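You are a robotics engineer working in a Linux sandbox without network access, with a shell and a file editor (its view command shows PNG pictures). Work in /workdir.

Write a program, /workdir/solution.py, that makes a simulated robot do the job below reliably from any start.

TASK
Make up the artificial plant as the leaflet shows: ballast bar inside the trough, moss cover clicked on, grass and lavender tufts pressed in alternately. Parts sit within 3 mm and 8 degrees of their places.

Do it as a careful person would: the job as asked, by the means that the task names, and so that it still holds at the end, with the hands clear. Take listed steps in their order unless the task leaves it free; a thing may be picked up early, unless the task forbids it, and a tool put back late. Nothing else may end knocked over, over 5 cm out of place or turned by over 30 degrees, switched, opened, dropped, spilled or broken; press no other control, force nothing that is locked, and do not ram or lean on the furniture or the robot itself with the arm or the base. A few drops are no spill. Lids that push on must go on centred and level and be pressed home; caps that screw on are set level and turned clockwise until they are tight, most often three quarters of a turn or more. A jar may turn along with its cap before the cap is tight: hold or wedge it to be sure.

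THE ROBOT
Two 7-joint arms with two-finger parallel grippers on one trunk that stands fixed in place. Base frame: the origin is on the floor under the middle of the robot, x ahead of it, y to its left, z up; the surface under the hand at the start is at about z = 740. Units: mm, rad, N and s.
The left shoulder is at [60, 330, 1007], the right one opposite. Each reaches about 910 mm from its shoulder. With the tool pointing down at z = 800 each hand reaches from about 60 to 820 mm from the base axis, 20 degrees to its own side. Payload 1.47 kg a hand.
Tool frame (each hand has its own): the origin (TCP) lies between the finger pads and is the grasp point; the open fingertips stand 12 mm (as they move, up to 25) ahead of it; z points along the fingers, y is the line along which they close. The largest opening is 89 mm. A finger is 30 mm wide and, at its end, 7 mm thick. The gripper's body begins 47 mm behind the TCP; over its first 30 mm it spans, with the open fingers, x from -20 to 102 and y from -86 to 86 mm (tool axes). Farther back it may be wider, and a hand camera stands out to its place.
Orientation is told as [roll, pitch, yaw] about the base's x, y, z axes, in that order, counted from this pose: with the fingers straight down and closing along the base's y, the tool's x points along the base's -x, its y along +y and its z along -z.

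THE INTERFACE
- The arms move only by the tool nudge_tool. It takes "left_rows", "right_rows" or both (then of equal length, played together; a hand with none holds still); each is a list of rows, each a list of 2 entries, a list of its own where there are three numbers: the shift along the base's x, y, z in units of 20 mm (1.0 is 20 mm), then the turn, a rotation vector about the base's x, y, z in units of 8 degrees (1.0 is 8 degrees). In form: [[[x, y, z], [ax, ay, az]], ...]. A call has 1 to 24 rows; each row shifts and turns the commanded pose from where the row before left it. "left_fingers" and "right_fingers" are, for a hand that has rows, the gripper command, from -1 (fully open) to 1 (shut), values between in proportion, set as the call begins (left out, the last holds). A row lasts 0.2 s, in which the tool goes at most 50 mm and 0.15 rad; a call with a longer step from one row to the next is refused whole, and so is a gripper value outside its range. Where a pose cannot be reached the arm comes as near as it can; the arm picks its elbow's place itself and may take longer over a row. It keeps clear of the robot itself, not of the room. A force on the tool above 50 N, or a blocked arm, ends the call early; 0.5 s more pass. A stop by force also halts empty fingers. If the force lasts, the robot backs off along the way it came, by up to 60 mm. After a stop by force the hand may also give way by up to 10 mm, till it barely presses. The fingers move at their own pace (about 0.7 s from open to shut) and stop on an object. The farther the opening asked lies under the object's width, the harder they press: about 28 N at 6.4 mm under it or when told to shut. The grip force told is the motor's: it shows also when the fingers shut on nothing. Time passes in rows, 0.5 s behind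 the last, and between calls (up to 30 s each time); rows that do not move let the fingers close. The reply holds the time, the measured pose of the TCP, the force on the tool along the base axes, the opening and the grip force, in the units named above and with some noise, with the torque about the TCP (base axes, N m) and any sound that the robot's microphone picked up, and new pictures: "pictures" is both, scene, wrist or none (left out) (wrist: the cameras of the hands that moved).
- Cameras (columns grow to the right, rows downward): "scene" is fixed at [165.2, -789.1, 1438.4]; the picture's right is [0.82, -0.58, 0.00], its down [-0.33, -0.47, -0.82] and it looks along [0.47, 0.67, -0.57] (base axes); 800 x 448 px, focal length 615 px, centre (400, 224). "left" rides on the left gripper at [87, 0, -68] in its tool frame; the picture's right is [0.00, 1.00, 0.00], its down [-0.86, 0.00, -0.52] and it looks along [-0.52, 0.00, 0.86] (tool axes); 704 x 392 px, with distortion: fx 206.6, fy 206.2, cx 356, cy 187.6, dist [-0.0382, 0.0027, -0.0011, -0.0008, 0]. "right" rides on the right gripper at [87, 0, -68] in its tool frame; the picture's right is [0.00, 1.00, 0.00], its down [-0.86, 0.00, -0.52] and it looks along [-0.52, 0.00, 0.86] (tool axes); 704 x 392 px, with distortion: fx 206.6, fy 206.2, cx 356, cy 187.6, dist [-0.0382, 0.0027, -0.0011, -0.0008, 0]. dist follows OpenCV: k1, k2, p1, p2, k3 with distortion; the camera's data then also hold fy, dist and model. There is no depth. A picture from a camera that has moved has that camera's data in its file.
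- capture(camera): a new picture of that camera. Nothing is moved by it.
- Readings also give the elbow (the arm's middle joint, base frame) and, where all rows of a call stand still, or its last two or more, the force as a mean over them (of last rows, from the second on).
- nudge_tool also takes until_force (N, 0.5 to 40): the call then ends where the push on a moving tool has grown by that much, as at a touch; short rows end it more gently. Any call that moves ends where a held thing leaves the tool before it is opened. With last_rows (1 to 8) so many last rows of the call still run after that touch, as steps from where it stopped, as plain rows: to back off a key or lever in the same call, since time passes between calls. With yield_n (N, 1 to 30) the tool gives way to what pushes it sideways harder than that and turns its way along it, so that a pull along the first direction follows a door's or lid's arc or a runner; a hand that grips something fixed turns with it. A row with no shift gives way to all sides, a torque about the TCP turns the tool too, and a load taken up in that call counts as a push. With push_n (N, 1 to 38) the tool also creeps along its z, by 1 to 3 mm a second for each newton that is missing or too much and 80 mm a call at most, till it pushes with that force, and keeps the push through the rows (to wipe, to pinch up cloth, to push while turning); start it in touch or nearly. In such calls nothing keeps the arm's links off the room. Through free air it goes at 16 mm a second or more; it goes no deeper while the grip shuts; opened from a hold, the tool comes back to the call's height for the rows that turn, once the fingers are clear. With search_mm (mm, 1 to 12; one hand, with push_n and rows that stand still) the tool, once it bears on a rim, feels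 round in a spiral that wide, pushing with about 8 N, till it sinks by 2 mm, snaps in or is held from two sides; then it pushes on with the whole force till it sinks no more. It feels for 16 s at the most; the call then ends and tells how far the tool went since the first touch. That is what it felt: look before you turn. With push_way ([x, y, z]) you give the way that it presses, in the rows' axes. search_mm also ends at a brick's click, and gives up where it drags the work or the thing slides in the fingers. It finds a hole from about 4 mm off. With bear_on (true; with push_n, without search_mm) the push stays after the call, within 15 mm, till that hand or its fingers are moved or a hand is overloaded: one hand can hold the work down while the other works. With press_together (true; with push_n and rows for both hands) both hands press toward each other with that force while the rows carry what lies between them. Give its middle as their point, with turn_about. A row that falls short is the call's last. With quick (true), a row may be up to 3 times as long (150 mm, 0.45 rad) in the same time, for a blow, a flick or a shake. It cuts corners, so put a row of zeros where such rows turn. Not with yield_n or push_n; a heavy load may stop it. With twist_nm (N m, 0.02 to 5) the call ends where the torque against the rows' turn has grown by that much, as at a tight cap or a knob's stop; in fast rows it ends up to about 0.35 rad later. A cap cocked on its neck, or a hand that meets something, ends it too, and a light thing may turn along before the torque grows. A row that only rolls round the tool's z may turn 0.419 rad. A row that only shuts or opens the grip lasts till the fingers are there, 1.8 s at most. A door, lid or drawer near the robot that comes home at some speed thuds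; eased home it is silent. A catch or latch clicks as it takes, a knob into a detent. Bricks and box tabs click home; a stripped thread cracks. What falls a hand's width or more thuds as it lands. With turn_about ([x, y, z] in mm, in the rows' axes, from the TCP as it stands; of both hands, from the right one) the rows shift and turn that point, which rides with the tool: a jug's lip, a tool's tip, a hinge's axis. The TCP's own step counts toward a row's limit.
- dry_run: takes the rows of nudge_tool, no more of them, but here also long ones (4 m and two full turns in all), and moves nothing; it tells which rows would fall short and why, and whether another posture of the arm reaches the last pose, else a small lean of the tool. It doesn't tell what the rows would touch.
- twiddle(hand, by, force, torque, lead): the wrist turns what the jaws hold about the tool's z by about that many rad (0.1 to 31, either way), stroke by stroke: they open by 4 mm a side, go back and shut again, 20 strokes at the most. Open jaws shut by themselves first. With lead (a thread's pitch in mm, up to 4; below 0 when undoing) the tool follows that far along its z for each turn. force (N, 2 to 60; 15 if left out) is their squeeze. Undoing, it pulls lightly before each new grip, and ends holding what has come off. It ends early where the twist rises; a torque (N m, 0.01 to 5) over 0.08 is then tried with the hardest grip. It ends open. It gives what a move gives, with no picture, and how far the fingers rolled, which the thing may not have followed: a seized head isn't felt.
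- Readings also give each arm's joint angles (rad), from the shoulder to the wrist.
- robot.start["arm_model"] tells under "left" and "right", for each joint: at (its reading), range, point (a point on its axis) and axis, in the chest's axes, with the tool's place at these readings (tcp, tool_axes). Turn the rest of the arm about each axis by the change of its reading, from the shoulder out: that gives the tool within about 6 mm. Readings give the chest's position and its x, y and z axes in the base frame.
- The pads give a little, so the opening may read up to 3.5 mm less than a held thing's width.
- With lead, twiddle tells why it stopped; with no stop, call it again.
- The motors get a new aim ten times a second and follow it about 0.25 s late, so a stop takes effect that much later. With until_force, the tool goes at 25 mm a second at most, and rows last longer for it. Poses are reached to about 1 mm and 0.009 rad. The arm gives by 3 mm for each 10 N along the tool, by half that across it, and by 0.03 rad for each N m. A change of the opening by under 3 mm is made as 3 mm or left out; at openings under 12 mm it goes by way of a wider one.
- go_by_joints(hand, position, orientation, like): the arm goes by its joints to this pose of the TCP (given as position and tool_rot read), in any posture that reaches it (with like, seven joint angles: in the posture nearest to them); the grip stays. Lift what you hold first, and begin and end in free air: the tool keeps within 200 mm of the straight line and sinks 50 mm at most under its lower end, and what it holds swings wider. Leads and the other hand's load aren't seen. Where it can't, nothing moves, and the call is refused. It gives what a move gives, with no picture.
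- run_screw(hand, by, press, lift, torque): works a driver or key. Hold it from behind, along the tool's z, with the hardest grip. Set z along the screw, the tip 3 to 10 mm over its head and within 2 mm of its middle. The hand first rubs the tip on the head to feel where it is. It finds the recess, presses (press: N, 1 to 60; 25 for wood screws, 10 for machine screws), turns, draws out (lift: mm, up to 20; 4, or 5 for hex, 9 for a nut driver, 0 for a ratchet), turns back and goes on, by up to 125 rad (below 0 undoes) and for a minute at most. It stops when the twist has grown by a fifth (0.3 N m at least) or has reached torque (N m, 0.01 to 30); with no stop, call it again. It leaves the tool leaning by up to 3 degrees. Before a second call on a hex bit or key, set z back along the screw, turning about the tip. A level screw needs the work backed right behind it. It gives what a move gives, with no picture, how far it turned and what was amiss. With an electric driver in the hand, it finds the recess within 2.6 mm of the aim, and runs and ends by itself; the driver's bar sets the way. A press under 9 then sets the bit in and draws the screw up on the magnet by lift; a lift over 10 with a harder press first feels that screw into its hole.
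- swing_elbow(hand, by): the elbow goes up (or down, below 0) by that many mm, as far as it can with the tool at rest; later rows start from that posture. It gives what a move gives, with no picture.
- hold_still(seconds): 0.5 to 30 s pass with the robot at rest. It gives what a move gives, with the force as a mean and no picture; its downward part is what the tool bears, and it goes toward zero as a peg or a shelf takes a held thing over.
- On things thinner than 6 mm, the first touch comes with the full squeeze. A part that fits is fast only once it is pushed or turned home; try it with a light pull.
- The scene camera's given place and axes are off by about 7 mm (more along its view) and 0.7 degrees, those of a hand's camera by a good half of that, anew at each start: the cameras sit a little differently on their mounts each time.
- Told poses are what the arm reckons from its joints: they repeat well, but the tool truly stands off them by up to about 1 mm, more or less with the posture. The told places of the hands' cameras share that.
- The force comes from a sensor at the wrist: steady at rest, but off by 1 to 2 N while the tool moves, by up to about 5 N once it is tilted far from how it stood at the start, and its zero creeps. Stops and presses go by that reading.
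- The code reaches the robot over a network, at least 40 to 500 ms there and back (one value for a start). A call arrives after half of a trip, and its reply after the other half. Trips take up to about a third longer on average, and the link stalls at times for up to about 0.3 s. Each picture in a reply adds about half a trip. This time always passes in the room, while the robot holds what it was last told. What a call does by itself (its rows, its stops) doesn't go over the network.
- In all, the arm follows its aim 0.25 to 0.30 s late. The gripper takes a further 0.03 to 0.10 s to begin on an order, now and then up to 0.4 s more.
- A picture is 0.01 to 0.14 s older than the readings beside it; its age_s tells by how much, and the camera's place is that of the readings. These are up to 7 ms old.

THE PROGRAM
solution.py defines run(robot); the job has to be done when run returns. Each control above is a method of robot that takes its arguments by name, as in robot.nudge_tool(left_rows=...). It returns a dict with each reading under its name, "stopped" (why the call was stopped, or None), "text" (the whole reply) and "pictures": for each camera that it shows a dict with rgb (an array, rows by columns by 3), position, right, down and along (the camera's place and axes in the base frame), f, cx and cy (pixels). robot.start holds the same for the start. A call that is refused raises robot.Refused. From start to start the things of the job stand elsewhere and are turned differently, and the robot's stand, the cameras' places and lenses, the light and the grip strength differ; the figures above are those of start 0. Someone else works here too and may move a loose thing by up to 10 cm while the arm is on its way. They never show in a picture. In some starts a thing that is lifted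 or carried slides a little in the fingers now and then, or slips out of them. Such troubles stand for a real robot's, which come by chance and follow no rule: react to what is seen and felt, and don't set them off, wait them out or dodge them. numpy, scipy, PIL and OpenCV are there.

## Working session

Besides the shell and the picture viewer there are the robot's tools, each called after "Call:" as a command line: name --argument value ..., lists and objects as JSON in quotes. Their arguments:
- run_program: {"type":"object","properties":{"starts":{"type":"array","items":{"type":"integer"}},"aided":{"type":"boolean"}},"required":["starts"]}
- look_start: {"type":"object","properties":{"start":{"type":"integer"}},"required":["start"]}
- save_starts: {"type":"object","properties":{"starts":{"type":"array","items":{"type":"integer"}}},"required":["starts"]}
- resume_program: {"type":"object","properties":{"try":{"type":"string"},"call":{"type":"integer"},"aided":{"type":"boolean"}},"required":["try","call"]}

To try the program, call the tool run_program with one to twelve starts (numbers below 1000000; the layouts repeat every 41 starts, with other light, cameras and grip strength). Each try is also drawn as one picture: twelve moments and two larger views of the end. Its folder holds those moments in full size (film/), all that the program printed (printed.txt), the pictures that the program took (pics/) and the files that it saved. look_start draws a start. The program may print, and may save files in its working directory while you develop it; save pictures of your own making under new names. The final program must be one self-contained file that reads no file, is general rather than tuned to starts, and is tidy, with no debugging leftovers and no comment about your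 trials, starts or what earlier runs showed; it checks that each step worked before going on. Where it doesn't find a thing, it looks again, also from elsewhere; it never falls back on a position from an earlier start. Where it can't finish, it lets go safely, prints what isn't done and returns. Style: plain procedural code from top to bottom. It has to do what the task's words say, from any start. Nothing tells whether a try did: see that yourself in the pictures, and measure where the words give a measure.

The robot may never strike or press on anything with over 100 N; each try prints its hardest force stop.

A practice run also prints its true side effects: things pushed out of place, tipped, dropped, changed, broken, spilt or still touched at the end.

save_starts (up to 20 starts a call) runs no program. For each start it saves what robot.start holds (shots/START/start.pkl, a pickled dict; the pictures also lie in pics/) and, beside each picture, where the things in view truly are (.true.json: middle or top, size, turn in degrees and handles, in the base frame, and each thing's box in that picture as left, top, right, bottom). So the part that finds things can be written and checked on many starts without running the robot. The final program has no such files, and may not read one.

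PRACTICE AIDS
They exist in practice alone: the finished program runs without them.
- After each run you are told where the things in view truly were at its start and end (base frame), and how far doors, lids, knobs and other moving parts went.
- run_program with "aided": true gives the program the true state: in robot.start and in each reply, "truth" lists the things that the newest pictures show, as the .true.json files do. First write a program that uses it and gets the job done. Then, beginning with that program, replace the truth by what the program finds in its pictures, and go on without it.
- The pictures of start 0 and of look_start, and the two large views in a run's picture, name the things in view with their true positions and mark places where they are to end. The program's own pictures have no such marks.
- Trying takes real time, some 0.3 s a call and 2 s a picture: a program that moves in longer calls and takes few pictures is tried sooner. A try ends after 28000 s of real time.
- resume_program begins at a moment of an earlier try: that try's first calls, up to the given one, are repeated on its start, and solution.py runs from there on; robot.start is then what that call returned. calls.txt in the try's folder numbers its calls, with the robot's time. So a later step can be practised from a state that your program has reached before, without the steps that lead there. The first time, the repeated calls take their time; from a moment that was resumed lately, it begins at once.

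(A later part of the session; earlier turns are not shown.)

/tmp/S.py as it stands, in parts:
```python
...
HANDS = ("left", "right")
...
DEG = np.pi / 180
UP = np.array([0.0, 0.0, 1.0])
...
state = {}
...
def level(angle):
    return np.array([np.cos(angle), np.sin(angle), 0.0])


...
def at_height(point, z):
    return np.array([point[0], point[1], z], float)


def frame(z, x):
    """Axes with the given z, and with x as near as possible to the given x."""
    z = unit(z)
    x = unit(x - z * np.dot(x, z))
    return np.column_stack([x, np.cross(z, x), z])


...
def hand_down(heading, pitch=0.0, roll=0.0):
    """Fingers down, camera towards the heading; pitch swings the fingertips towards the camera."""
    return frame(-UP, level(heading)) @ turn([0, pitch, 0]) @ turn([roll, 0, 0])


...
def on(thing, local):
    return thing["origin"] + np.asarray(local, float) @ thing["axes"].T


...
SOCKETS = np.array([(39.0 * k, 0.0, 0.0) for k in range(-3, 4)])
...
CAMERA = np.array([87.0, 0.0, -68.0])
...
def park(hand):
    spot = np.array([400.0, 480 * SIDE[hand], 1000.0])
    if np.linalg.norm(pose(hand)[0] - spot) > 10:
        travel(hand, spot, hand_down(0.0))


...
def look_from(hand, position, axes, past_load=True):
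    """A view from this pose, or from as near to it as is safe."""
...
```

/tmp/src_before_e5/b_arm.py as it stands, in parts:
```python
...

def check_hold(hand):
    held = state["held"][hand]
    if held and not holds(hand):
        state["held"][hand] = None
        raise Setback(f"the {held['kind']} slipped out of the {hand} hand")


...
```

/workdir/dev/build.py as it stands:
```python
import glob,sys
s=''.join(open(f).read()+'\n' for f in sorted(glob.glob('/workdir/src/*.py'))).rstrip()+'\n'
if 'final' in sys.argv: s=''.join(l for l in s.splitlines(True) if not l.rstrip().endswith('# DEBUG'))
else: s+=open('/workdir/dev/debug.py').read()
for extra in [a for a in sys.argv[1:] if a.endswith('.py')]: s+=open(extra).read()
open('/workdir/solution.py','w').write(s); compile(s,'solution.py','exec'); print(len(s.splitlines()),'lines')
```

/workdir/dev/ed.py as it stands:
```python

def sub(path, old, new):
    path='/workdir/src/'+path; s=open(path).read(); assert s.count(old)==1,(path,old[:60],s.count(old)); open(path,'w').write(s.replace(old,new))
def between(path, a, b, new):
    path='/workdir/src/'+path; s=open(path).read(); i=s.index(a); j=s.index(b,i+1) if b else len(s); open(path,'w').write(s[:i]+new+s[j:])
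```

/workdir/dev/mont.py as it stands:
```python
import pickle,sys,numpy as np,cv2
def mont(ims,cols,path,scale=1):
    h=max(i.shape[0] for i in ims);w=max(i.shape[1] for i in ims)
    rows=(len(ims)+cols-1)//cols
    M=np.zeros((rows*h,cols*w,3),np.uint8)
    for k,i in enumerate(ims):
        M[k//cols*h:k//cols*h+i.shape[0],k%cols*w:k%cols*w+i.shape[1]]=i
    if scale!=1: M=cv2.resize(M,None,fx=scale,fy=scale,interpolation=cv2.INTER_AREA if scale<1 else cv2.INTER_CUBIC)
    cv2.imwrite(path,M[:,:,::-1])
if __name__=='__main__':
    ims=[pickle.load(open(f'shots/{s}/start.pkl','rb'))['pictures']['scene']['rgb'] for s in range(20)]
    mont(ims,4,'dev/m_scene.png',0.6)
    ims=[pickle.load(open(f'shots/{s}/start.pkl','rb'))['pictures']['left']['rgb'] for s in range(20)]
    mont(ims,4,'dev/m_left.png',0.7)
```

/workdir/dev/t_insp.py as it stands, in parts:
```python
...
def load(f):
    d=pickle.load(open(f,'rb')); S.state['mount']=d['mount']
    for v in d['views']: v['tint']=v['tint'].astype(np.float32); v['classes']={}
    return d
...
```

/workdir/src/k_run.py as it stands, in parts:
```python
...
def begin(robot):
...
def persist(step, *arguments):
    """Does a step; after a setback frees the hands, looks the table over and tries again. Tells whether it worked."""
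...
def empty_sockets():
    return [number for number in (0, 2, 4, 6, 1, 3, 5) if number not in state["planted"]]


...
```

Call:
run_program --starts '[158,164,165,166,167,168,169,170,171,172,173,174]'

```text
start 158: the program ran to its end; ended at 990 s after 591 calls; force stops 0; side effects: none; picture: runs/033_start158/film.png
truly, at the start (base frame, mm): plant trough middle [551.0, -94.0, 765.0], turned 3.0 degrees; ballast bar middle [581.0, -367.0, 754.0], turned -31.0 degrees; moss cover middle [558.0, -200.0, 748.0], turned 0.0 degrees; grass tuft middle [699.0, 106.0, 753.0], turned -178.0 degrees; lavender tuft middle [330.0, 276.0, 753.0], turned 46.0 degrees; grass tuft middle [708.0, 269.0, 753.0], turned 124.0 degrees; lavender tuft middle [437.0, 224.0, 753.0], turned 4.0 degrees; grass tuft middle [568.0, -6.0, 753.0], turned 177.0 degrees; lavender tuft middle [601.0, 63.0, 753.0], turned 172.0 degrees; grass tuft middle [440.0, 70.0, 753.0], turned 59.0 degrees; tuft rack middle [550.0, 295.0, 748.0], turned -90.0 degrees
truly, at the end (base frame, mm): plant trough middle [544.0, -280.0, 765.0], turned -29.0 degrees; moss cover middle [544.0, -280.0, 791.0], turned -30.0 degrees; grass tuft middle [578.0, -300.0, 832.0], turned -148.0 degrees; lavender tuft middle [612.0, -319.0, 832.0], turned -159.0 degrees; grass tuft middle [510.0, -261.0, 832.0], turned -177.0 degrees; lavender tuft middle [476.0, -242.0, 832.0], turned -106.0 degrees; grass tuft middle [442.0, -223.0, 832.0], turned -133.0 degrees; lavender tuft middle [544.0, -280.0, 832.0], turned -103.0 degrees; grass tuft middle [646.0, -338.0, 832.0], turned -109.0 degrees; tuft rack middle [550.0, 295.0, 748.0], turned -90.0 degrees
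truly, parts that move: light switch rocker turns from -7 (shut) to 7 (open) degrees: 7 at the start, 7 to 7 on the way, 7 at the end
The plant is made up.

start 164: the program ran to its end; ended at 1789 s after 1039 calls; force stops 0; side effects: none; picture: runs/033_start164/film.png
truly, at the start (base frame, mm): plant trough middle [589.0, -123.0, 765.0], turned 0.0 degrees; ballast bar middle [714.0, -403.0, 754.0], turned -108.0 degrees; moss cover middle [574.0, -228.0, 748.0], turned -1.0 degrees; grass tuft middle [444.0, 322.0, 753.0], turned -173.0 degrees; lavender tuft middle [557.0, -2.0, 753.0], turned 3.0 degrees; grass tuft middle [441.0, 6.0, 753.0], turned -74.0 degrees; lavender tuft middle [672.0, 123.0, 753.0], turned 113.0 degrees; grass tuft middle [704.0, 20.0, 753.0], turned -71.0 degrees; lavender tuft middle [705.0, 271.0, 753.0], turned -50.0 degrees; grass tuft middle [385.0, 171.0, 753.0], turned 137.0 degrees; tuft rack middle [550.0, 245.0, 748.0], turned -90.0 degrees
truly, at the end (base frame, mm): plant trough middle [543.0, -301.0, 765.0], turned -30.0 degrees; moss cover middle [543.0, -301.0, 791.0], turned -30.0 degrees; grass tuft middle [577.0, -320.0, 832.0], turned -73.0 degrees; lavender tuft middle [475.0, -262.0, 832.0], turned 168.0 degrees; grass tuft middle [645.0, -359.0, 832.0], turned 78.0 degrees; lavender tuft middle [543.0, -301.0, 832.0], turned 165.0 degrees; grass tuft middle [441.0, -243.0, 832.0], turned -74.0 degrees; lavender tuft middle [611.0, -340.0, 832.0], turned -134.0 degrees; grass tuft middle [509.0, -282.0, 832.0], turned 43.0 degrees
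Setback: the grass slipped out of the right hand.
Setback: the tuft does not sit well in the right hand.
Setback: the tuft does not sit well in the right hand.
Setback: the grass slipped out of the right hand.
Setback: the lavender slipped out of the right hand.
Setback: the tuft does not sit well in the right hand.
The plant is made up.

start 165: the program ran to its end; ended at 1801 s after 984 calls; force stops 0; side effects: none; picture: runs/033_start165/film.png
truly, at the start (base frame, mm): plant trough middle [534.0, -152.0, 765.0], turned -8.0 degrees; ballast bar middle [638.0, -423.0, 754.0], turned 162.0 degrees; moss cover middle [573.0, -263.0, 748.0], turned 174.0 degrees; grass tuft middle [477.0, 309.0, 753.0], turned -13.0 degrees; lavender tuft middle [565.0, -14.0, 753.0], turned -89.0 degrees; grass tuft middle [670.0, 50.0, 753.0], turned -88.0 degrees; lavender tuft middle [690.0, 292.0, 753.0], turned 117.0 degrees; grass tuft middle [460.0, -10.0, 753.0], turned 19.0 degrees; lavender tuft middle [306.0, 22.0, 753.0], turned -105.0 degrees; grass tuft middle [673.0, 146.0, 753.0], turned -151.0 degrees; tuft rack middle [550.0, 245.0, 748.0], turned -90.0 degrees
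truly, at the end (base frame, mm): plant trough middle [538.0, -153.0, 765.0], turned -9.0 degrees; moss cover middle [538.0, -153.0, 791.0], turned 171.0 degrees; grass tuft middle [422.0, -135.0, 832.0], turned -53.0 degrees; lavender tuft middle [538.0, -153.0, 832.0], turned 69.0 degrees; grass tuft middle [576.0, -158.0, 832.0], turned -56.0 degrees; lavender tuft middle [615.0, -164.0, 832.0], turned -105.0 degrees; grass tuft middle [499.0, -147.0, 832.0], turned -145.0 degrees; lavender tuft middle [461.0, -141.0, 832.0], turned -113.0 degrees; grass tuft middle [653.0, -170.0, 832.0], turned -84.0 degrees; tuft rack middle [551.0, 245.0, 748.0], turned -89.0 degrees
truly, parts that move: light switch rocker turns from -7 (shut) to 7 (open) degrees: 7 at the start, 7 to 7 on the way, 7 at the end
Setback: the bar slipped out of the right hand.
Setback: the cover slipped out of the right hand.
Setback: the grass slipped out of the right hand.
Setback: the fingers did not shut on the grass.
Setback: the right hand did not get hold of the tuft.
Setback: the grass slipped out of the right hand.
Setback: the grass slipped out of the right hand.
Setback: something is in the way of the fingers at the grass.
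The plant is made up.

start 166: the program ran to its end; ended at 1027 s after 569 calls; force stops 0; side effects: none; picture: runs/033_start166/film.png
truly, at the start (base frame, mm): plant trough middle [605.0, -49.0, 765.0], turned 172.0 degrees; ballast bar middle [676.0, -420.0, 754.0], turned 147.0 degrees; moss cover middle [533.0, -193.0, 748.0], turned 162.0 degrees; grass tuft middle [683.0, 116.0, 753.0], turned 9.0 degrees; lavender tuft middle [341.0, 88.0, 753.0], turned -165.0 degrees; grass tuft middle [581.0, 314.0, 760.0], turned -149.0 degrees; lavender tuft middle [424.0, 272.0, 753.0], turned -72.0 degrees; grass tuft middle [508.0, 376.0, 753.0], turned 77.0 degrees; lavender tuft middle [710.0, 222.0, 753.0], turned -172.0 degrees; grass tuft middle [668.0, 43.0, 753.0], turned 53.0 degrees; tuft rack middle [550.0, 195.0, 748.0], turned -90.0 degrees
truly, at the end (base frame, mm): plant trough middle [543.0, -340.0, 765.0], turned 150.0 degrees; moss cover middle [543.0, -340.0, 791.0], turned 150.0 degrees; grass tuft middle [644.0, -398.0, 832.0], turned -163.0 degrees; lavender tuft middle [475.0, -301.0, 832.0], turned -135.0 degrees; grass tuft middle [442.0, -281.0, 832.0], turned -81.0 degrees; lavender tuft middle [611.0, -378.0, 832.0], turned -74.0 degrees; grass tuft middle [577.0, -359.0, 832.0], turned 164.0 degrees; lavender tuft middle [543.0, -340.0, 832.0], turned -104.0 degrees; grass tuft middle [509.0, -320.0, 832.0], turned -106.0 degrees; tuft rack middle [550.0, 195.0, 748.0], turned -90.0 degrees
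The plant is made up.

start 167: the program ran to its end; ended at 994 s after 591 calls; force stops 0; side effects: none; picture: runs/033_start167/film.png
truly, at the start (base frame, mm): plant trough middle [619.0, 26.0, 765.0], turned -91.0 degrees; ballast bar middle [717.0, -388.0, 754.0], turned 3.0 degrees; moss cover middle [427.0, -192.0, 748.0], turned -49.0 degrees; grass tuft middle [833.0, 227.0, 753.0], turned -27.0 degrees; lavender tuft middle [461.0, 11.0, 753.0], turned -80.0 degrees; grass tuft middle [497.0, 155.0, 753.0], turned -91.0 degrees; lavender tuft middle [726.0, 475.0, 753.0], turned 85.0 degrees; grass tuft middle [742.0, 176.0, 753.0], turned -35.0 degrees; lavender tuft middle [731.0, 364.0, 753.0], turned -9.0 degrees; grass tuft middle [528.0, 442.0, 753.0], turned -42.0 degrees; tuft rack middle [600.0, 295.0, 748.0], turned -90.0 degrees
truly, at the end (base frame, mm): plant trough middle [644.0, -259.0, 765.0], turned -90.0 degrees; moss cover middle [644.0, -259.0, 791.0], turned -90.0 degrees; grass tuft middle [644.0, -142.0, 832.0], turned -17.0 degrees; lavender tuft middle [644.0, -259.0, 832.0], turned -33.0 degrees; grass tuft middle [645.0, -376.0, 832.0], turned 163.0 degrees; lavender tuft middle [644.0, -181.0, 832.0], turned -36.0 degrees; grass tuft middle [644.0, -220.0, 832.0], turned -31.0 degrees; lavender tuft middle [645.0, -337.0, 832.0], turned 172.0 degrees; grass tuft middle [644.0, -298.0, 832.0], turned 154.0 degrees; tuft rack middle [600.0, 295.0, 748.0], turned -90.0 degrees
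truly, parts that move: light switch rocker turns from -7 (shut) to 7 (open) degrees: 7 at the start, 7 to 7 on the way, 7 at the end
The plant is made up.

start 168: the program ran to its end; ended at 1071 s after 584 calls; force stops 0; side effects: none; picture: runs/033_start168/film.png
truly, at the start (base frame, mm): plant trough middle [616.0, -120.0, 765.0], turned 5.0 degrees; ballast bar middle [555.0, -430.0, 754.0], turned 152.0 degrees; moss cover middle [573.0, -264.0, 748.0], turned 11.0 degrees; grass tuft middle [458.0, 4.0, 753.0], turned 145.0 degrees; lavender tuft middle [709.0, 58.0, 753.0], turned -128.0 degrees; grass tuft middle [453.0, 294.0, 753.0], turned -145.0 degrees; lavender tuft middle [410.0, 112.0, 753.0], turned 177.0 degrees; grass tuft middle [547.0, 5.0, 753.0], turned -3.0 degrees; lavender tuft middle [654.0, -23.0, 753.0], turned -76.0 degrees; grass tuft middle [693.0, 377.0, 753.0], turned -57.0 degrees; tuft rack middle [671.0, 237.0, 748.0], turned -98.0 degrees
truly, at the end (base frame, mm): plant trough middle [544.0, -259.0, 765.0], turned 30.0 degrees; moss cover middle [544.0, -259.0, 791.0], turned 30.0 degrees; grass tuft middle [442.0, -317.0, 832.0], turned -75.0 degrees; lavender tuft middle [476.0, -298.0, 832.0], turned -45.0 degrees; grass tuft middle [578.0, -240.0, 832.0], turned -73.0 degrees; lavender tuft middle [612.0, -220.0, 832.0], turned -105.0 degrees; grass tuft middle [510.0, -279.0, 832.0], turned -47.0 degrees; lavender tuft middle [544.0, -259.0, 832.0], turned -56.0 degrees; grass tuft middle [645.0, -201.0, 832.0], turned 105.0 degrees; tuft rack middle [671.0, 237.0, 748.0], turned -98.0 degrees
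The plant is made up.

start 169: the program ran to its end; ended at 1264 s after 662 calls; force stops 0; side effects: none; picture: runs/033_start169/film.png
truly, at the start (base frame, mm): plant trough middle [591.0, -148.0, 765.0], turned -91.0 degrees; ballast bar middle [451.0, -555.0, 754.0], turned -6.0 degrees; moss cover middle [524.0, -414.0, 748.0], turned -176.0 degrees; grass tuft middle [627.0, 205.0, 761.0], turned 67.0 degrees; lavender tuft middle [406.0, -77.0, 753.0], turned -120.0 degrees; grass tuft middle [497.0, -16.0, 753.0], turned 172.0 degrees; lavender tuft middle [680.0, -47.0, 753.0], turned -30.0 degrees; grass tuft middle [335.0, 25.0, 753.0], turned 91.0 degrees; lavender tuft middle [743.0, 141.0, 753.0], turned -59.0 degrees; grass tuft middle [440.0, -146.0, 753.0], turned 92.0 degrees; tuft rack middle [565.0, 164.0, 748.0], turned -91.0 degrees; leaflet middle [847.0, -170.0, 873.0], turned -92.0 degrees
truly, at the end (base frame, mm): plant trough middle [602.0, -400.0, 765.0], turned -90.0 degrees; moss cover middle [602.0, -400.0, 791.0], turned -90.0 degrees; grass tuft middle [602.0, -361.0, 832.0], turned -179.0 degrees; lavender tuft middle [602.0, -478.0, 832.0], turned 135.0 degrees; grass tuft middle [602.0, -517.0, 832.0], turned 175.0 degrees; lavender tuft middle [602.0, -400.0, 832.0], turned -151.0 degrees; grass tuft middle [602.0, -283.0, 832.0], turned 15.0 degrees; lavender tuft middle [602.0, -322.0, 832.0], turned 29.0 degrees; grass tuft middle [602.0, -439.0, 832.0], turned -164.0 degrees; tuft rack middle [565.0, 164.0, 748.0], turned -91.0 degrees
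The plant is made up.

start 170: the program ran to its end; ended at 1057 s after 610 calls; force stops 0; side effects: none; picture: runs/033_start170/film.png
truly, at the start (base frame, mm): plant trough middle [624.0, -184.0, 765.0], turned -156.0 degrees; ballast bar middle [711.0, -440.0, 754.0], turned -20.0 degrees; moss cover middle [671.0, -345.0, 748.0], turned -180.0 degrees; grass tuft middle [537.0, 292.0, 753.0], turned 174.0 degrees; lavender tuft middle [466.0, 102.0, 753.0], turned 48.0 degrees; grass tuft middle [437.0, -43.0, 753.0], turned -33.0 degrees; lavender tuft middle [686.0, 376.0, 753.0], turned 73.0 degrees; grass tuft middle [537.0, 226.0, 764.0], turned -37.0 degrees; lavender tuft middle [371.0, 174.0, 753.0], turned -106.0 degrees; grass tuft middle [734.0, 134.0, 753.0], turned 109.0 degrees; tuft rack middle [600.0, 195.0, 748.0], turned -90.0 degrees
truly, at the end (base frame, mm): plant trough middle [561.0, -219.0, 765.0], turned -151.0 degrees; moss cover middle [561.0, -219.0, 791.0], turned -150.0 degrees; grass tuft middle [663.0, -161.0, 832.0], turned -15.0 degrees; lavender tuft middle [561.0, -219.0, 832.0], turned -52.0 degrees; grass tuft middle [460.0, -276.0, 832.0], turned -77.0 degrees; lavender tuft middle [493.0, -257.0, 832.0], turned -76.0 degrees; grass tuft middle [595.0, -199.0, 832.0], turned 167.0 degrees; lavender tuft middle [629.0, -180.0, 832.0], turned -97.0 degrees; grass tuft middle [527.0, -238.0, 832.0], turned -53.0 degrees; tuft rack middle [601.0, 195.0, 748.0], turned -90.0 degrees
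truly, parts that move: light switch rocker turns from -7 (shut) to 7 (open) degrees: 7 at the start, 7 to 7 on the way, 7 at the end
The plant is made up.

start 171: the program ran to its end; ended at 1218 s after 605 calls; force stops 0; side effects: none; picture: runs/033_start171/film.png
truly, at the start (base frame, mm): plant trough middle [499.0, -186.0, 765.0], turned -10.0 degrees; ballast bar middle [471.0, -532.0, 754.0], turned -69.0 degrees; moss cover middle [505.0, -333.0, 748.0], turned 18.0 degrees; grass tuft middle [648.0, 306.0, 753.0], turned -112.0 degrees; lavender tuft middle [487.0, -43.0, 753.0], turned -130.0 degrees; grass tuft middle [632.0, 63.0, 753.0], turned -160.0 degrees; lavender tuft middle [369.0, 236.0, 759.0], turned -129.0 degrees; grass tuft middle [601.0, -86.0, 753.0], turned -127.0 degrees; lavender tuft middle [727.0, 190.0, 753.0], turned 107.0 degrees; grass tuft middle [512.0, 179.0, 753.0], turned 175.0 degrees; tuft rack middle [447.0, 166.0, 748.0], turned -79.0 degrees
truly, at the end (base frame, mm): plant trough middle [503.0, -185.0, 765.0], turned -10.0 degrees; moss cover middle [503.0, -185.0, 791.0], turned -11.0 degrees; grass tuft middle [541.0, -192.0, 832.0], turned -112.0 degrees; lavender tuft middle [503.0, -185.0, 832.0], turned -84.0 degrees; grass tuft middle [618.0, -207.0, 832.0], turned -113.0 degrees; lavender tuft middle [426.0, -171.0, 832.0], turned -113.0 degrees; grass tuft middle [465.0, -178.0, 832.0], turned -147.0 degrees; lavender tuft middle [580.0, -199.0, 832.0], turned -143.0 degrees; grass tuft middle [388.0, -164.0, 832.0], turned -84.0 degrees; tuft rack middle [447.0, 166.0, 748.0], turned -79.0 degrees
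The plant is made up.

start 172: the program ran to its end; ended at 1176 s after 695 calls; force stops 0; side effects: none; picture: runs/033_start172/film.png
truly, at the start (base frame, mm): plant trough middle [553.0, -51.0, 765.0], turned -89.0 degrees; ballast bar middle [536.0, -361.0, 754.0], turned -9.0 degrees; moss cover middle [459.0, -274.0, 748.0], turned -178.0 degrees; grass tuft middle [386.0, 50.0, 753.0], turned -19.0 degrees; lavender tuft middle [625.0, -74.0, 753.0], turned 37.0 degrees; grass tuft middle [426.0, 149.0, 753.0], turned 97.0 degrees; lavender tuft middle [681.0, 168.0, 753.0], turned -177.0 degrees; grass tuft middle [663.0, 440.0, 753.0], turned -70.0 degrees; lavender tuft middle [636.0, 283.0, 753.0], turned -104.0 degrees; grass tuft middle [355.0, 365.0, 753.0], turned -67.0 degrees; tuft rack middle [550.0, 245.0, 748.0], turned -90.0 degrees; leaflet middle [833.0, -107.0, 873.0], turned -98.0 degrees
truly, at the end (base frame, mm): plant trough middle [522.0, -358.0, 765.0], turned -90.0 degrees; moss cover middle [522.0, -358.0, 791.0], turned -90.0 degrees; grass tuft middle [522.0, -319.0, 832.0], turned 15.0 degrees; lavender tuft middle [522.0, -280.0, 832.0], turned 157.0 degrees; grass tuft middle [522.0, -397.0, 832.0], turned 133.0 degrees; lavender tuft middle [522.0, -436.0, 832.0], turned -178.0 degrees; grass tuft middle [521.0, -475.0, 832.0], turned -166.0 degrees; lavender tuft middle [522.0, -358.0, 832.0], turned 102.0 degrees; grass tuft middle [522.0, -241.0, 832.0], turned 7.0 degrees; tuft rack middle [550.0, 245.0, 748.0], turned -90.0 degrees
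Setback: the lavender slipped out of the right hand.
The plant is made up.

start 173: the program ran to its end; ended at 1238 s after 639 calls; force stops 0; side effects: none; picture: runs/033_start173/film.png
truly, at the start (base frame, mm): plant trough middle [524.0, -65.0, 765.0], turned 166.0 degrees; ballast bar middle [559.0, -374.0, 754.0], turned 143.0 degrees; moss cover middle [502.0, -231.0, 748.0], turned 9.0 degrees; grass tuft middle [395.0, 398.0, 753.0], turned -34.0 degrees; lavender tuft middle [641.0, 134.0, 753.0], turned 47.0 degrees; grass tuft middle [376.0, 163.0, 753.0], turned 151.0 degrees; lavender tuft middle [581.0, 473.0, 753.0], turned -168.0 degrees; grass tuft middle [387.0, 294.0, 753.0], turned -110.0 degrees; lavender tuft middle [464.0, 73.0, 753.0], turned 159.0 degrees; grass tuft middle [519.0, 77.0, 753.0], turned 102.0 degrees; tuft rack middle [550.0, 295.0, 748.0], turned -90.0 degrees; leaflet middle [809.0, 109.0, 873.0], turned -90.0 degrees
truly, at the end (base frame, mm): plant trough middle [564.0, -259.0, 765.0], turned 180.0 degrees; moss cover middle [564.0, -259.0, 791.0], turned 180.0 degrees; grass tuft middle [525.0, -259.0, 832.0], turned -51.0 degrees; lavender tuft middle [642.0, -260.0, 832.0], turned -138.0 degrees; grass tuft middle [447.0, -259.0, 832.0], turned -106.0 degrees; lavender tuft middle [564.0, -259.0, 832.0], turned -74.0 degrees; grass tuft middle [603.0, -260.0, 832.0], turned -73.0 degrees; lavender tuft middle [486.0, -259.0, 832.0], turned -74.0 degrees; grass tuft middle [681.0, -260.0, 832.0], turned -170.0 degrees; tuft rack middle [550.0, 295.0, 748.0], turned -90.0 degrees
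Setback: the fingers did not shut on the cover.
The plant is made up.

start 174: the program ran to its end; ended at 1932 s after 902 calls; force stops 0; side effects: none; picture: runs/033_start174/film.png
truly, at the start (base frame, mm): plant trough middle [609.0, -183.0, 765.0], turned -1.0 degrees; ballast bar middle [774.0, -422.0, 754.0], turned -2.0 degrees; moss cover middle [518.0, -316.0, 748.0], turned -178.0 degrees; grass tuft middle [527.0, -34.0, 753.0], turned 1.0 degrees; lavender tuft middle [426.0, 226.0, 753.0], turned 60.0 degrees; grass tuft middle [586.0, 380.0, 753.0], turned 73.0 degrees; lavender tuft middle [750.0, 184.0, 753.0], turned -18.0 degrees; grass tuft middle [702.0, -98.0, 753.0], turned 129.0 degrees; lavender tuft middle [587.0, -72.0, 753.0], turned -3.0 degrees; grass tuft middle [682.0, 21.0, 753.0], turned -179.0 degrees; tuft rack middle [600.0, 195.0, 748.0], turned -90.0 degrees
truly, at the end (base frame, mm): plant trough middle [545.0, -284.0, 765.0], turned -30.0 degrees; moss cover middle [545.0, -284.0, 791.0], turned 149.0 degrees; grass tuft middle [578.0, -304.0, 832.0], turned 18.0 degrees; lavender tuft middle [478.0, -244.0, 832.0], turned -112.0 degrees; grass tuft middle [646.0, -344.0, 832.0], turned -104.0 degrees; lavender tuft middle [612.0, -324.0, 832.0], turned -77.0 degrees; grass tuft middle [444.0, -225.0, 832.0], turned 15.0 degrees; lavender tuft middle [545.0, -284.0, 832.0], turned -108.0 degrees; grass tuft middle [511.0, -264.0, 832.0], turned -76.0 degrees; tuft rack middle [600.0, 195.0, 748.0], turned -90.0 degrees
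Setback: the bar has shifted in the fingers.
Setback: the grass slipped out of the left hand.
Setback: the grass slipped out of the left hand.
Setback: the grass slipped out of the right hand.
Setback: the tuft does not sit well in the right hand.
The plant is made up.
```

```bash
cd /workdir; python3 dev/build.py final >/dev/null; cp solution.py dev/good_033.py; cat dev/x_head.py | head -40; grep -E "planter|STEP" runs/032_start155/notes.txt | head -24 | cut -c1-200; awk '$2>215 && $2<235' runs/032_start155/calls.txt | head -20; sed -n '/slipped out of the right/,$p' runs/033_start165/notes.txt | grep -B6 -E "did not|in the way" | cut -c1-260
```

```text
def run(robot):
    begin(robot)
    state["parts"] = ["planter"]; state["planted"] = [0, 2, 4, 6, 1, 3]
    state["mount"] = {"right": np.array([1.21, 1.72, 4.77, 0, 0, 0]), "left": np.array([1.04, -3.65, 2.6, 0, 0, 0])}
    state["things"]["planter"] = dict(kind='planter', origin=np.array([482, -301, 799.5]), axes=frame(UP, level(120 * DEG)))
    survey()
    print(persist(plant, 5))
    persist(check_planted); persist(free_hands)
8 STEP survey () 0
23 STEP calibrate ('right', 'cover') 0
43 STEP put_bar_in () 0
85 STEP click_cover_on () 0
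121 STEP clear_round_planter () 0
121 planter True True [106.31 119.33 205.05]
124 box <planter [612.3 -81.3 799.5] h90.9> 0.98
124 measure right <planter [612.1 -81.1 799.5] h90.9> 0.98 0.91 [0, 1, 2, 3, 4, 5, 6] 0.11
135 grasp right planter 58.00 [ 0.04  0.02 -0.15]
138 Setback: the planter slipped out of the right hand
171 box <planter [608.2 -93.8 799.5] h89.7> 0.94
171 survey <leaflet [884.6 -80.  871.7] h90.0> <planter [606.6 -86.4 799.5] h89.0> <rack [597.6 200.3 757. ] h90.1> <l [474.4 -68.1 752.1] h-37 s10 q0.54> <l [493.9 177.3 751.7] h-170 s11 q0.52> <g [7
171 STEP clear_round_planter () 1
171 planter True True [103.99 120.91 208.33]
179 box <planter [609.1 -93.  799.5] h89.9> 0.99
179 measure right <planter [608.8 -93.3 799.5] h89.9> 0.99 8.18 [0, 1, 2, 3, 4, 5, 6] 0.14
190 grasp right planter 58.40 [ 0.2  -0.39 -0.35]
198 put down right <planter [ 660.  -300.   799.5] h90.0> 0.20
203 STEP calibrate ('left', 'planter') 0
205 box <planter [ 660.8 -300.5  799.5] h90.0> 0.96
205 measure right <planter [ 660.6 -300.5  799.5] h90.0> 0.96 0.80 [0, 1, 2, 3, 4, 5, 6] 0.10
222 calibrate left [ 0.95  0.74 -0.35  0.    0.01 -0.  ] 18 0.20 <planter [ 659.1 -297.2  799.5] h89.6>
222 STEP survey () 0
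240 box <planter [ 659.6 -302.7  799.5] h90.1> 0.99
135 216.9 s nudge_tool
136 217.7 s nudge_tool
137 217.8 s capture
138 220.6 s nudge_tool
139 221.5 s nudge_tool
140 221.5 s capture
141 226.7 s nudge_tool
142 228.3 s nudge_tool
143 228.4 s capture
144 230.2 s nudge_tool
145 231.0 s nudge_tool
146 231.1 s capture
147 233.0 s nudge_tool
148 234.2 s nudge_tool
643 survey <leaflet [828.6  -0.  871.7] h90.0> <planter [ 535.  -154.   799.5] h171.6> <rack [549.4 244.3 757. ] h89.9> <l [566.8  -9.  751.7] h-180 s9 q0.53> <g [496.2 -22.5 751.9] h-37 s9 q0.48> <g [478.6 315.8 751.8] h-92 s11 q0.42> <l [690.7 290.6 752.3] h
643 STEP plant (4,) 1
643 chosen <g [496.2 -22.5 751.9] h-37 s9 q0.48> left True 18.54 26
657 examine <l [564.9  -6.7 751.7] h-180 s9 q0.54> <g [536.6 -26.  752. ] h-167 s11 q0.30>
657 chosen <g [536.6 -26.  752. ] h-167 s11 q0.30> left False 14.85 52
680 grasp left grass 17.90 [ 0.92 -0.84 -1.54]
682 Setback: the fingers did not shut on the grass
--
765 examine <g [440.2  17.5 753.5] h90 s11 q1.50> <l [572.5  -5.8 751.7] h-169 s9 q0.51>
779 grasp left grass 14.00 [0.31 0.15 0.49]
799 offered [474.3  39.3 845.4] -9.96 26.00 <g [475.    0.5 848.5] h-88 s29 q0.54> None
812 offered [474.2  39.6 910.7] 26.00 22.92 <g [475.7   9.7 934.2] h-87 s68 q0.53> None
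818 stopped stopped in row 21 (left hand): the held thing left the tool; the commanded  57.60 [ 477.4  -22.  1010.3]
823 received 68.00 0.00 [-0.6, -0.2, 0.1]
827 Setback: the right hand did not get hold of the tuft
--
1253 survey <leaflet [828.6  -0.  871.7] h90.0> <planter [ 533.  -152.2  799.5] h170.9> <rack [549.1 246.3 757. ] h91.0> <l [588.   25.  752.1] h150 s11 q0.53> <g [552.4  37.9 751.7] h157 s9 q0.43> <l [687.8 289.3 751.9] h23 s11 q0.47> <l [303.1  23.8 751.8] h
1253 STEP plant (6,) 2
1253 chosen <g [552.4  37.9 751.7] h157 s9 q0.43> left False 0.32 52
1262 rivals ('<l [536.4  69.8 786.2] h-159 s-76 q0.19>', array([0.04])) ('<g [545.   50.  751.8] h132 s11 q0.12>', array([-0.02]))
1262 examine <l [587.8  27.4 753.5] h151 s11 q1.68> <g [557.1  35.4 751. ] h150 s11 q0.22>
1274 touch [ 1.52  0.22 11.69]
1274 Setback: something is in the way of the fingers at the grass
```

```bash
cd /workdir && cat > /tmp/e.py <<'EOF'
import sys; sys.path.insert(0,'/workdir/dev')
from ed import *
sub('b_arm.py','''            check_hold(hand)
            return False''','''            for holder in HANDS:
                check_hold(holder)
            return False''')
EOF
python3 /tmp/e.py; cat > dev/x_bar.py <<'EOF'

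def run(robot):
    begin(robot)
    planter = state["things"]["planter"] = dict(kind='planter', origin=np.array([660.0, -300.5, 799.5]), axes=frame(UP, level(90 * DEG)))
    park("left")
    for number in (3, 1, 5):
        for z in (905, 925):
            axes = hand_down(0.0, 20 * DEG)
            look_from("right", at_height(on(planter, SOCKETS[number]), z) - axes @ CAMERA, axes)
            print(number, [(t["name"], t["centre"], t["yaw"], t["tilt"]) for t in robot.capture(camera="right")["truth"] if "tuft" not in t["name"]])
EOF
python3 dev/build.py dev/x_bar.py
```

```text
1955 lines
```

Call:
resume_program --try "032_start155" --call 140 --aided true

```text
start 155: the program ran to its end; ended at 243 s after 25 calls; force stops 0; side effects: none; picture: runs/034_start155/film.png
truly, at the start (base frame, mm): plant trough middle [610.0, -80.0, 765.0], turned -90.0 degrees; ballast bar middle [666.0, -388.0, 754.0], turned -132.0 degrees; moss cover middle [723.0, -138.0, 748.0], turned 75.0 degrees; grass tuft middle [436.0, 24.0, 753.0], turned 137.0 degrees; lavender tuft middle [478.0, -69.0, 753.0], turned 54.0 degrees; grass tuft middle [734.0, 259.0, 753.0], turned -137.0 degrees; lavender tuft middle [498.0, 173.0, 753.0], turned -87.0 degrees; grass tuft middle [538.0, 7.0, 753.0], turned 160.0 degrees; lavender tuft middle [750.0, 74.0, 753.0], turned -58.0 degrees; grass tuft middle [469.0, 305.0, 753.0], turned 89.0 degrees; tuft rack middle [600.0, 195.0, 748.0], turned -90.0 degrees
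truly, at the end (base frame, mm): plant trough middle [660.0, -299.0, 765.0], turned -90.0 degrees; ballast bar middle [660.0, -298.0, 758.0], turned -90.0 degrees; moss cover middle [660.0, -299.0, 791.0], turned 90.0 degrees; grass tuft middle [436.0, 24.0, 753.0], turned 137.0 degrees; lavender tuft middle [478.0, -69.0, 753.0], turned 54.0 degrees; grass tuft middle [734.0, 259.0, 753.0], turned -137.0 degrees; lavender tuft middle [498.0, 173.0, 753.0], turned -87.0 degrees; grass tuft middle [538.0, 7.0, 753.0], turned 160.0 degrees; lavender tuft middle [750.0, 74.0, 753.0], turned -58.0 degrees; grass tuft middle [469.0, 305.0, 753.0], turned 89.0 degrees; leaflet middle [914.0, -80.0, 873.0], turned -91.0 degrees; tuft rack middle [600.0, 195.0, 748.0], turned -90.0 degrees
3 [('plant trough', [660.0, -299.0, 765.0], -90.0, 0), ('ballast bar', [660.0, -298.0, 758.0], -90.0, 0), ('moss cover', [660.0, -299.0, 791.0], 90.0, 0), ('leaflet', [914.0, -80.0, 873.0], -91.0, 0)]
3 [('plant trough', [660.0, -299.0, 765.0], -90.0, 0), ('ballast bar', [660.0, -298.0, 758.0], -90.0, 0), ('moss cover', [660.0, -299.0, 791.0], 90.0, 0), ('leaflet', [914.0, -80.0, 873.0], -91.0, 0)]
1 [('plant trough', [660.0, -299.0, 765.0], -90.0, 0), ('ballast bar', [660.0, -298.0, 758.0], -90.0, 0), ('moss cover', [660.0, -299.0, 791.0], 90.0, 0), ('leaflet', [914.0, -80.0, 873.0], -91.0, 0)]
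1 [('plant trough', [660.0, -299.0, 765.0], -90.0, 0), ('ballast bar', [660.0, -298.0, 758.0], -90.0, 0), ('moss cover', [660.0, -299.0, 791.0], 90.0, 0), ('leaflet', [914.0, -80.0, 873.0], -91.0, 0)]
5 [('plant trough', [660.0, -299.0, 765.0], -90.0, 0), ('ballast bar', [660.0, -298.0, 758.0], -90.0, 0), ('moss cover', [660.0, -299.0, 791.0], 90.0, 0), ('leaflet', [914.0, -80.0, 873.0], -91.0, 0)]
5 [('plant trough', [660.0, -299.0, 765.0], -90.0, 0), ('ballast bar', [660.0, -298.0, 758.0], -90.0, 0), ('moss cover', [660.0, -299.0, 791.0], 90.0, 0), ('leaflet', [914.0, -80.0, 873.0], -91.0, 0)]
```

```bash
cd /workdir && for s in 114 118; do cat runs/028_start$s/printed.txt | cut -c1-400; tail -2 runs/028_start$s/calls.txt; ls runs/028_start$s; done; python3 - <<'EOF'
import cv2,glob,sys
sys.path.insert(0,'dev')
from mont import mont
ims=[cv2.imread(sorted(glob.glob(f'runs/028_start{s}/pics/*.png'),key=lambda f:int(f.split('/')[-1].split('_')[0]))[-1])[:,:,::-1] for s in (114,118)]
mont(ims,2,'dev/a.png',1)
EOF
```

```text
Setback: the fingers did not shut on the cover.
Setback: STRESS.
Setback: STRESS.
dropped grass tuft [31.46  3.64 12.5 ] 79 planted [0, 2] calls 1041.2
{'left': array([-0.25,  1.73,  4.75, -0.  ,  0.01, -0.  ]), 'right': array([2.13, 1.4 , 0.12, 0.  , 0.  , 0.  ])} <planter [ 657.5 -296.5  799.5] h89.7> [array([0., 0., 0.]), array([-0.17, -0.84,  0.01]), array([-0.03, -1.19,  0.02])]
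568 1041.2 s nudge_tool
569 1041.5 s capture
calls.txt
film
film.png
notes.txt
pics
printed.txt
solution.py
state.pkl
dropped lavender tuft [-0.01  1.73 34.5 ] 0 planted [0, 2, 4, 6, 1] calls 956.4
{'left': array([-1.92, -0.89,  0.83, -0.01,  0.  ,  0.  ]), 'right': array([-0.73,  0.44,  2.37,  0.  , -0.  , -0.  ])} <planter [ 562.5 -259.9  799.5] h58.9> [array([0., 0., 0.]), array([-0.45,  0.  ,  0.  ]), array([ 0.24, -0.12,  0.01]), array([-0.01,  0.05,  0.  ]), array([-0.38, -0.41,  0.  ]), array([-0.46,  0.09,  0.01])]
552 956.4 s nudge_tool
553 956.6 s capture
calls.txt
film
film.png
notes.txt
pics
printed.txt
solution.py
state.pkl
```

View /workdir/dev/a.png

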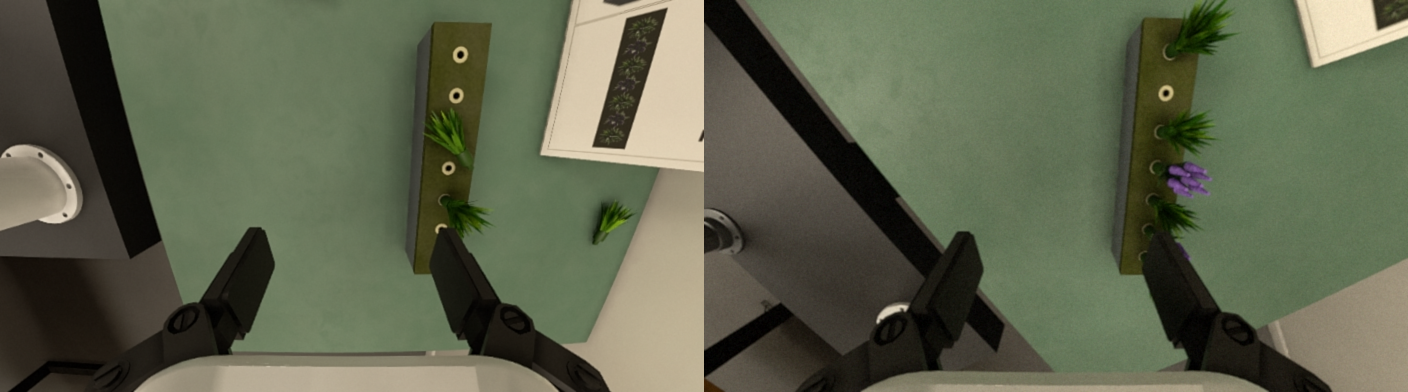

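```bash
cd /workdir && cat > dev/mkresume.py <<'EOF'
import pickle,sys,numpy as np
# usage: mkresume.py RUN  -> dev/x_res.py
st=pickle.load(open(f'/workdir/runs/{sys.argv[1]}/state.pkl','rb'))
open('/workdir/dev/x_res.py','w').write(f'''
def keep(*a, **k): pass
def true_tuft(*a): return None
def run(robot):
    begin(robot)
    state.update(pickle.loads({pickle.dumps(st)!r}))
    state.update(setback=True, surveys=2)
    number = empty_sockets()[0]
    print(number, persist(plant, number), state["loose"], state["planted"])
    if number in state["loose"]:
        print(persist(press_again, number))
    state["setback"] = None
    persist(check_planted); persist(free_hands)
''')
EOF
python3 dev/mkresume.py 028_start114; python3 dev/build.py dev/x_res.py
```

```text
1958 lines
```

Call:
resume_program --try "028_start114" --call 569

```text
start 114: the program ran to its end; ended at 1250 s after 116 calls; force stops 0; side effects: none; picture: runs/035_start114/film.png
truly, at the start (base frame, mm): plant trough middle [610.0, -80.0, 765.0], turned -90.0 degrees; ballast bar middle [666.0, -388.0, 754.0], turned -132.0 degrees; moss cover middle [723.0, -138.0, 748.0], turned 75.0 degrees; grass tuft middle [436.0, 24.0, 753.0], turned 137.0 degrees; lavender tuft middle [478.0, -69.0, 753.0], turned 54.0 degrees; grass tuft middle [734.0, 259.0, 753.0], turned -137.0 degrees; lavender tuft middle [498.0, 173.0, 753.0], turned -87.0 degrees; grass tuft middle [538.0, 7.0, 753.0], turned 160.0 degrees; lavender tuft middle [750.0, 74.0, 753.0], turned -58.0 degrees; grass tuft middle [469.0, 305.0, 753.0], turned 89.0 degrees; tuft rack middle [600.0, 195.0, 748.0], turned -90.0 degrees
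truly, at the end (base frame, mm): plant trough middle [658.0, -298.0, 765.0], turned -90.0 degrees; moss cover middle [658.0, -298.0, 791.0], turned 90.0 degrees; grass tuft middle [658.0, -337.0, 832.0], turned 164.0 degrees; lavender tuft middle [478.0, -69.0, 753.0], turned 54.0 degrees; lavender tuft middle [498.0, 173.0, 753.0], turned -87.0 degrees; grass tuft middle [658.0, -415.0, 832.0], turned -151.0 degrees; lavender tuft middle [750.0, 74.0, 753.0], turned -58.0 degrees; grass tuft middle [658.0, -259.0, 832.0], turned 115.0 degrees; tuft rack middle [600.0, 195.0, 748.0], turned -90.0 degrees
truly, parts that move: light switch rocker turns from -7 (shut) to 7 (open) degrees: 7 at the start, 7 to 7 on the way, 7 at the end
4 True [] [0, 2, 4]
```

```bash
cd /workdir && cut -c1-420 runs/035_start114/notes.txt | grep -v " box " | head -50; python3 dev/mkresume.py 028_start118; python3 dev/build.py dev/x_res.py
```

```text
1072 survey <leaflet [884.6 -92.  871.7] h90.0> <planter [ 658.  -296.1  799.5] h90.4> <rack [601.7 194.1 757. ] h91.0> <l [499.4 174.9 752.1] h-168 s11 q0.49> <g [ 659.1 -266.6  813. ] h128 s1 q0.46> <l [477.1 -69.  752.6] h-39 s10 q0.47> <l [747.3  74.7 752.5] h-146 s9 q0.41> <g [ 658.8 -413.1  832. ] h0 s90 q0.00> <g [ 658.3 -335.1  832. ] h0 s90 q0.00>
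1072 STEP plant (4,) 0
1072 chosen <g [ 659.1 -266.6  813. ] h128 s1 q0.46> right False 1.43 52
1081 examine <g [ 654.9 -264.2  806.3] h129 s0 q1.72>
1093 grasp right grass 31.70 [ 0.03 -0.18  1.06]
1106 put down right <g [ 400.4 -160.7  753. ] h120 s11 q1.72> -1.14
1112 chosen <g [ 400.4 -160.7  753.3] h120 s11 q1.00> left True 1.48 34
1124 examine <g [ 407.  -162.   753.5] h121 s11 q1.51> <l [478.3 -71.1 751.9] h-32 s9 q0.64>
1139 grasp left grass 13.90 [ 0.35 -0.48  1.01]
1157 offered [474.2  -0.8 845.5] -10.03 -12.12 <g [474.4 -27.3 858.4] h-89 s67 q0.60> None
1170 received 69.00 32.40 [-1.1, -0.4, 0.4]
1201 peg fit [array([-1. , -0.9, -1. , -0.1]), array([ 0.4, -0.1, -0.2, -0.6]), array([-0. , -0.6, -1.1,  0. ]), array([0.3, 0.3, 0.1, 0.7])] [ 0.27 -1.97]
1201 inspect [-1.05  0.46 67.65] [-1.92 -1.   22.69] 3 None
1211 socket 4 [-0.01  0.45  0.  ] [1, 3, 4, 5] 0.11
1211 alike 0.88
1221 feel [-0.09 -0.88  0.03] [ 0.13  0.14 12.2 ]
1223 press 17 ['heard: snap'] [ 659.3 -254.9  853.6] [-6.2, -2.7, 16.7]
1229 STEP check_planted () 0
1236 check 0 0.72
1236 check 2 0.97
1236 check 4 1.00
1236 STEP free_hands () 0
1958 lines
```

Call:
resume_program --try "028_start118" --call 553

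```text
start 118: the program ran to its end; ended at 1957 s after 597 calls; force stops 0; side effects: none; picture: runs/036_start118/film.png
truly, at the start (base frame, mm): plant trough middle [522.0, -115.0, 765.0], turned -168.0 degrees; ballast bar middle [672.0, -514.0, 754.0], turned 33.0 degrees; moss cover middle [598.0, -256.0, 748.0], turned 3.0 degrees; grass tuft middle [732.0, 322.0, 753.0], turned 105.0 degrees; lavender tuft middle [442.0, -22.0, 753.0], turned -90.0 degrees; grass tuft middle [714.0, 66.0, 753.0], turned -172.0 degrees; lavender tuft middle [598.0, 35.0, 753.0], turned 98.0 degrees; grass tuft middle [648.0, 184.0, 757.0], turned 92.0 degrees; lavender tuft middle [439.0, 238.0, 753.0], turned -21.0 degrees; grass tuft middle [595.0, 375.0, 753.0], turned 89.0 degrees; tuft rack middle [561.0, 189.0, 748.0], turned -115.0 degrees
truly, at the end (base frame, mm): plant trough middle [561.0, -259.0, 765.0], turned -121.0 degrees; moss cover middle [561.0, -259.0, 791.0], turned 59.0 degrees; grass tuft middle [500.0, -359.0, 832.0], turned -13.0 degrees; lavender tuft middle [561.0, -259.0, 834.0], turned -12.0 degrees; grass tuft middle [541.0, -292.0, 832.0], turned 21.0 degrees; lavender tuft middle [494.0, -78.0, 753.0], turned -42.0 degrees; grass tuft middle [622.0, -159.0, 832.0], turned -47.0 degrees; lavender tuft middle [521.0, -325.0, 832.0], turned 13.0 degrees; grass tuft middle [582.0, -226.0, 832.0], turned -41.0 degrees; tuft rack middle [561.0, 189.0, 748.0], turned -115.0 degrees
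Setback: the planter is not where it was.
Setback: the planter is not where it was.
Setback: the planter is not where it was.
Setback: the planter is not where it was.
Setback: the planter is not where it was.
Setback: the planter is not where it was.
Setback: the planter is not where it was.
3 False [] [0, 2, 4, 6, 1]
```

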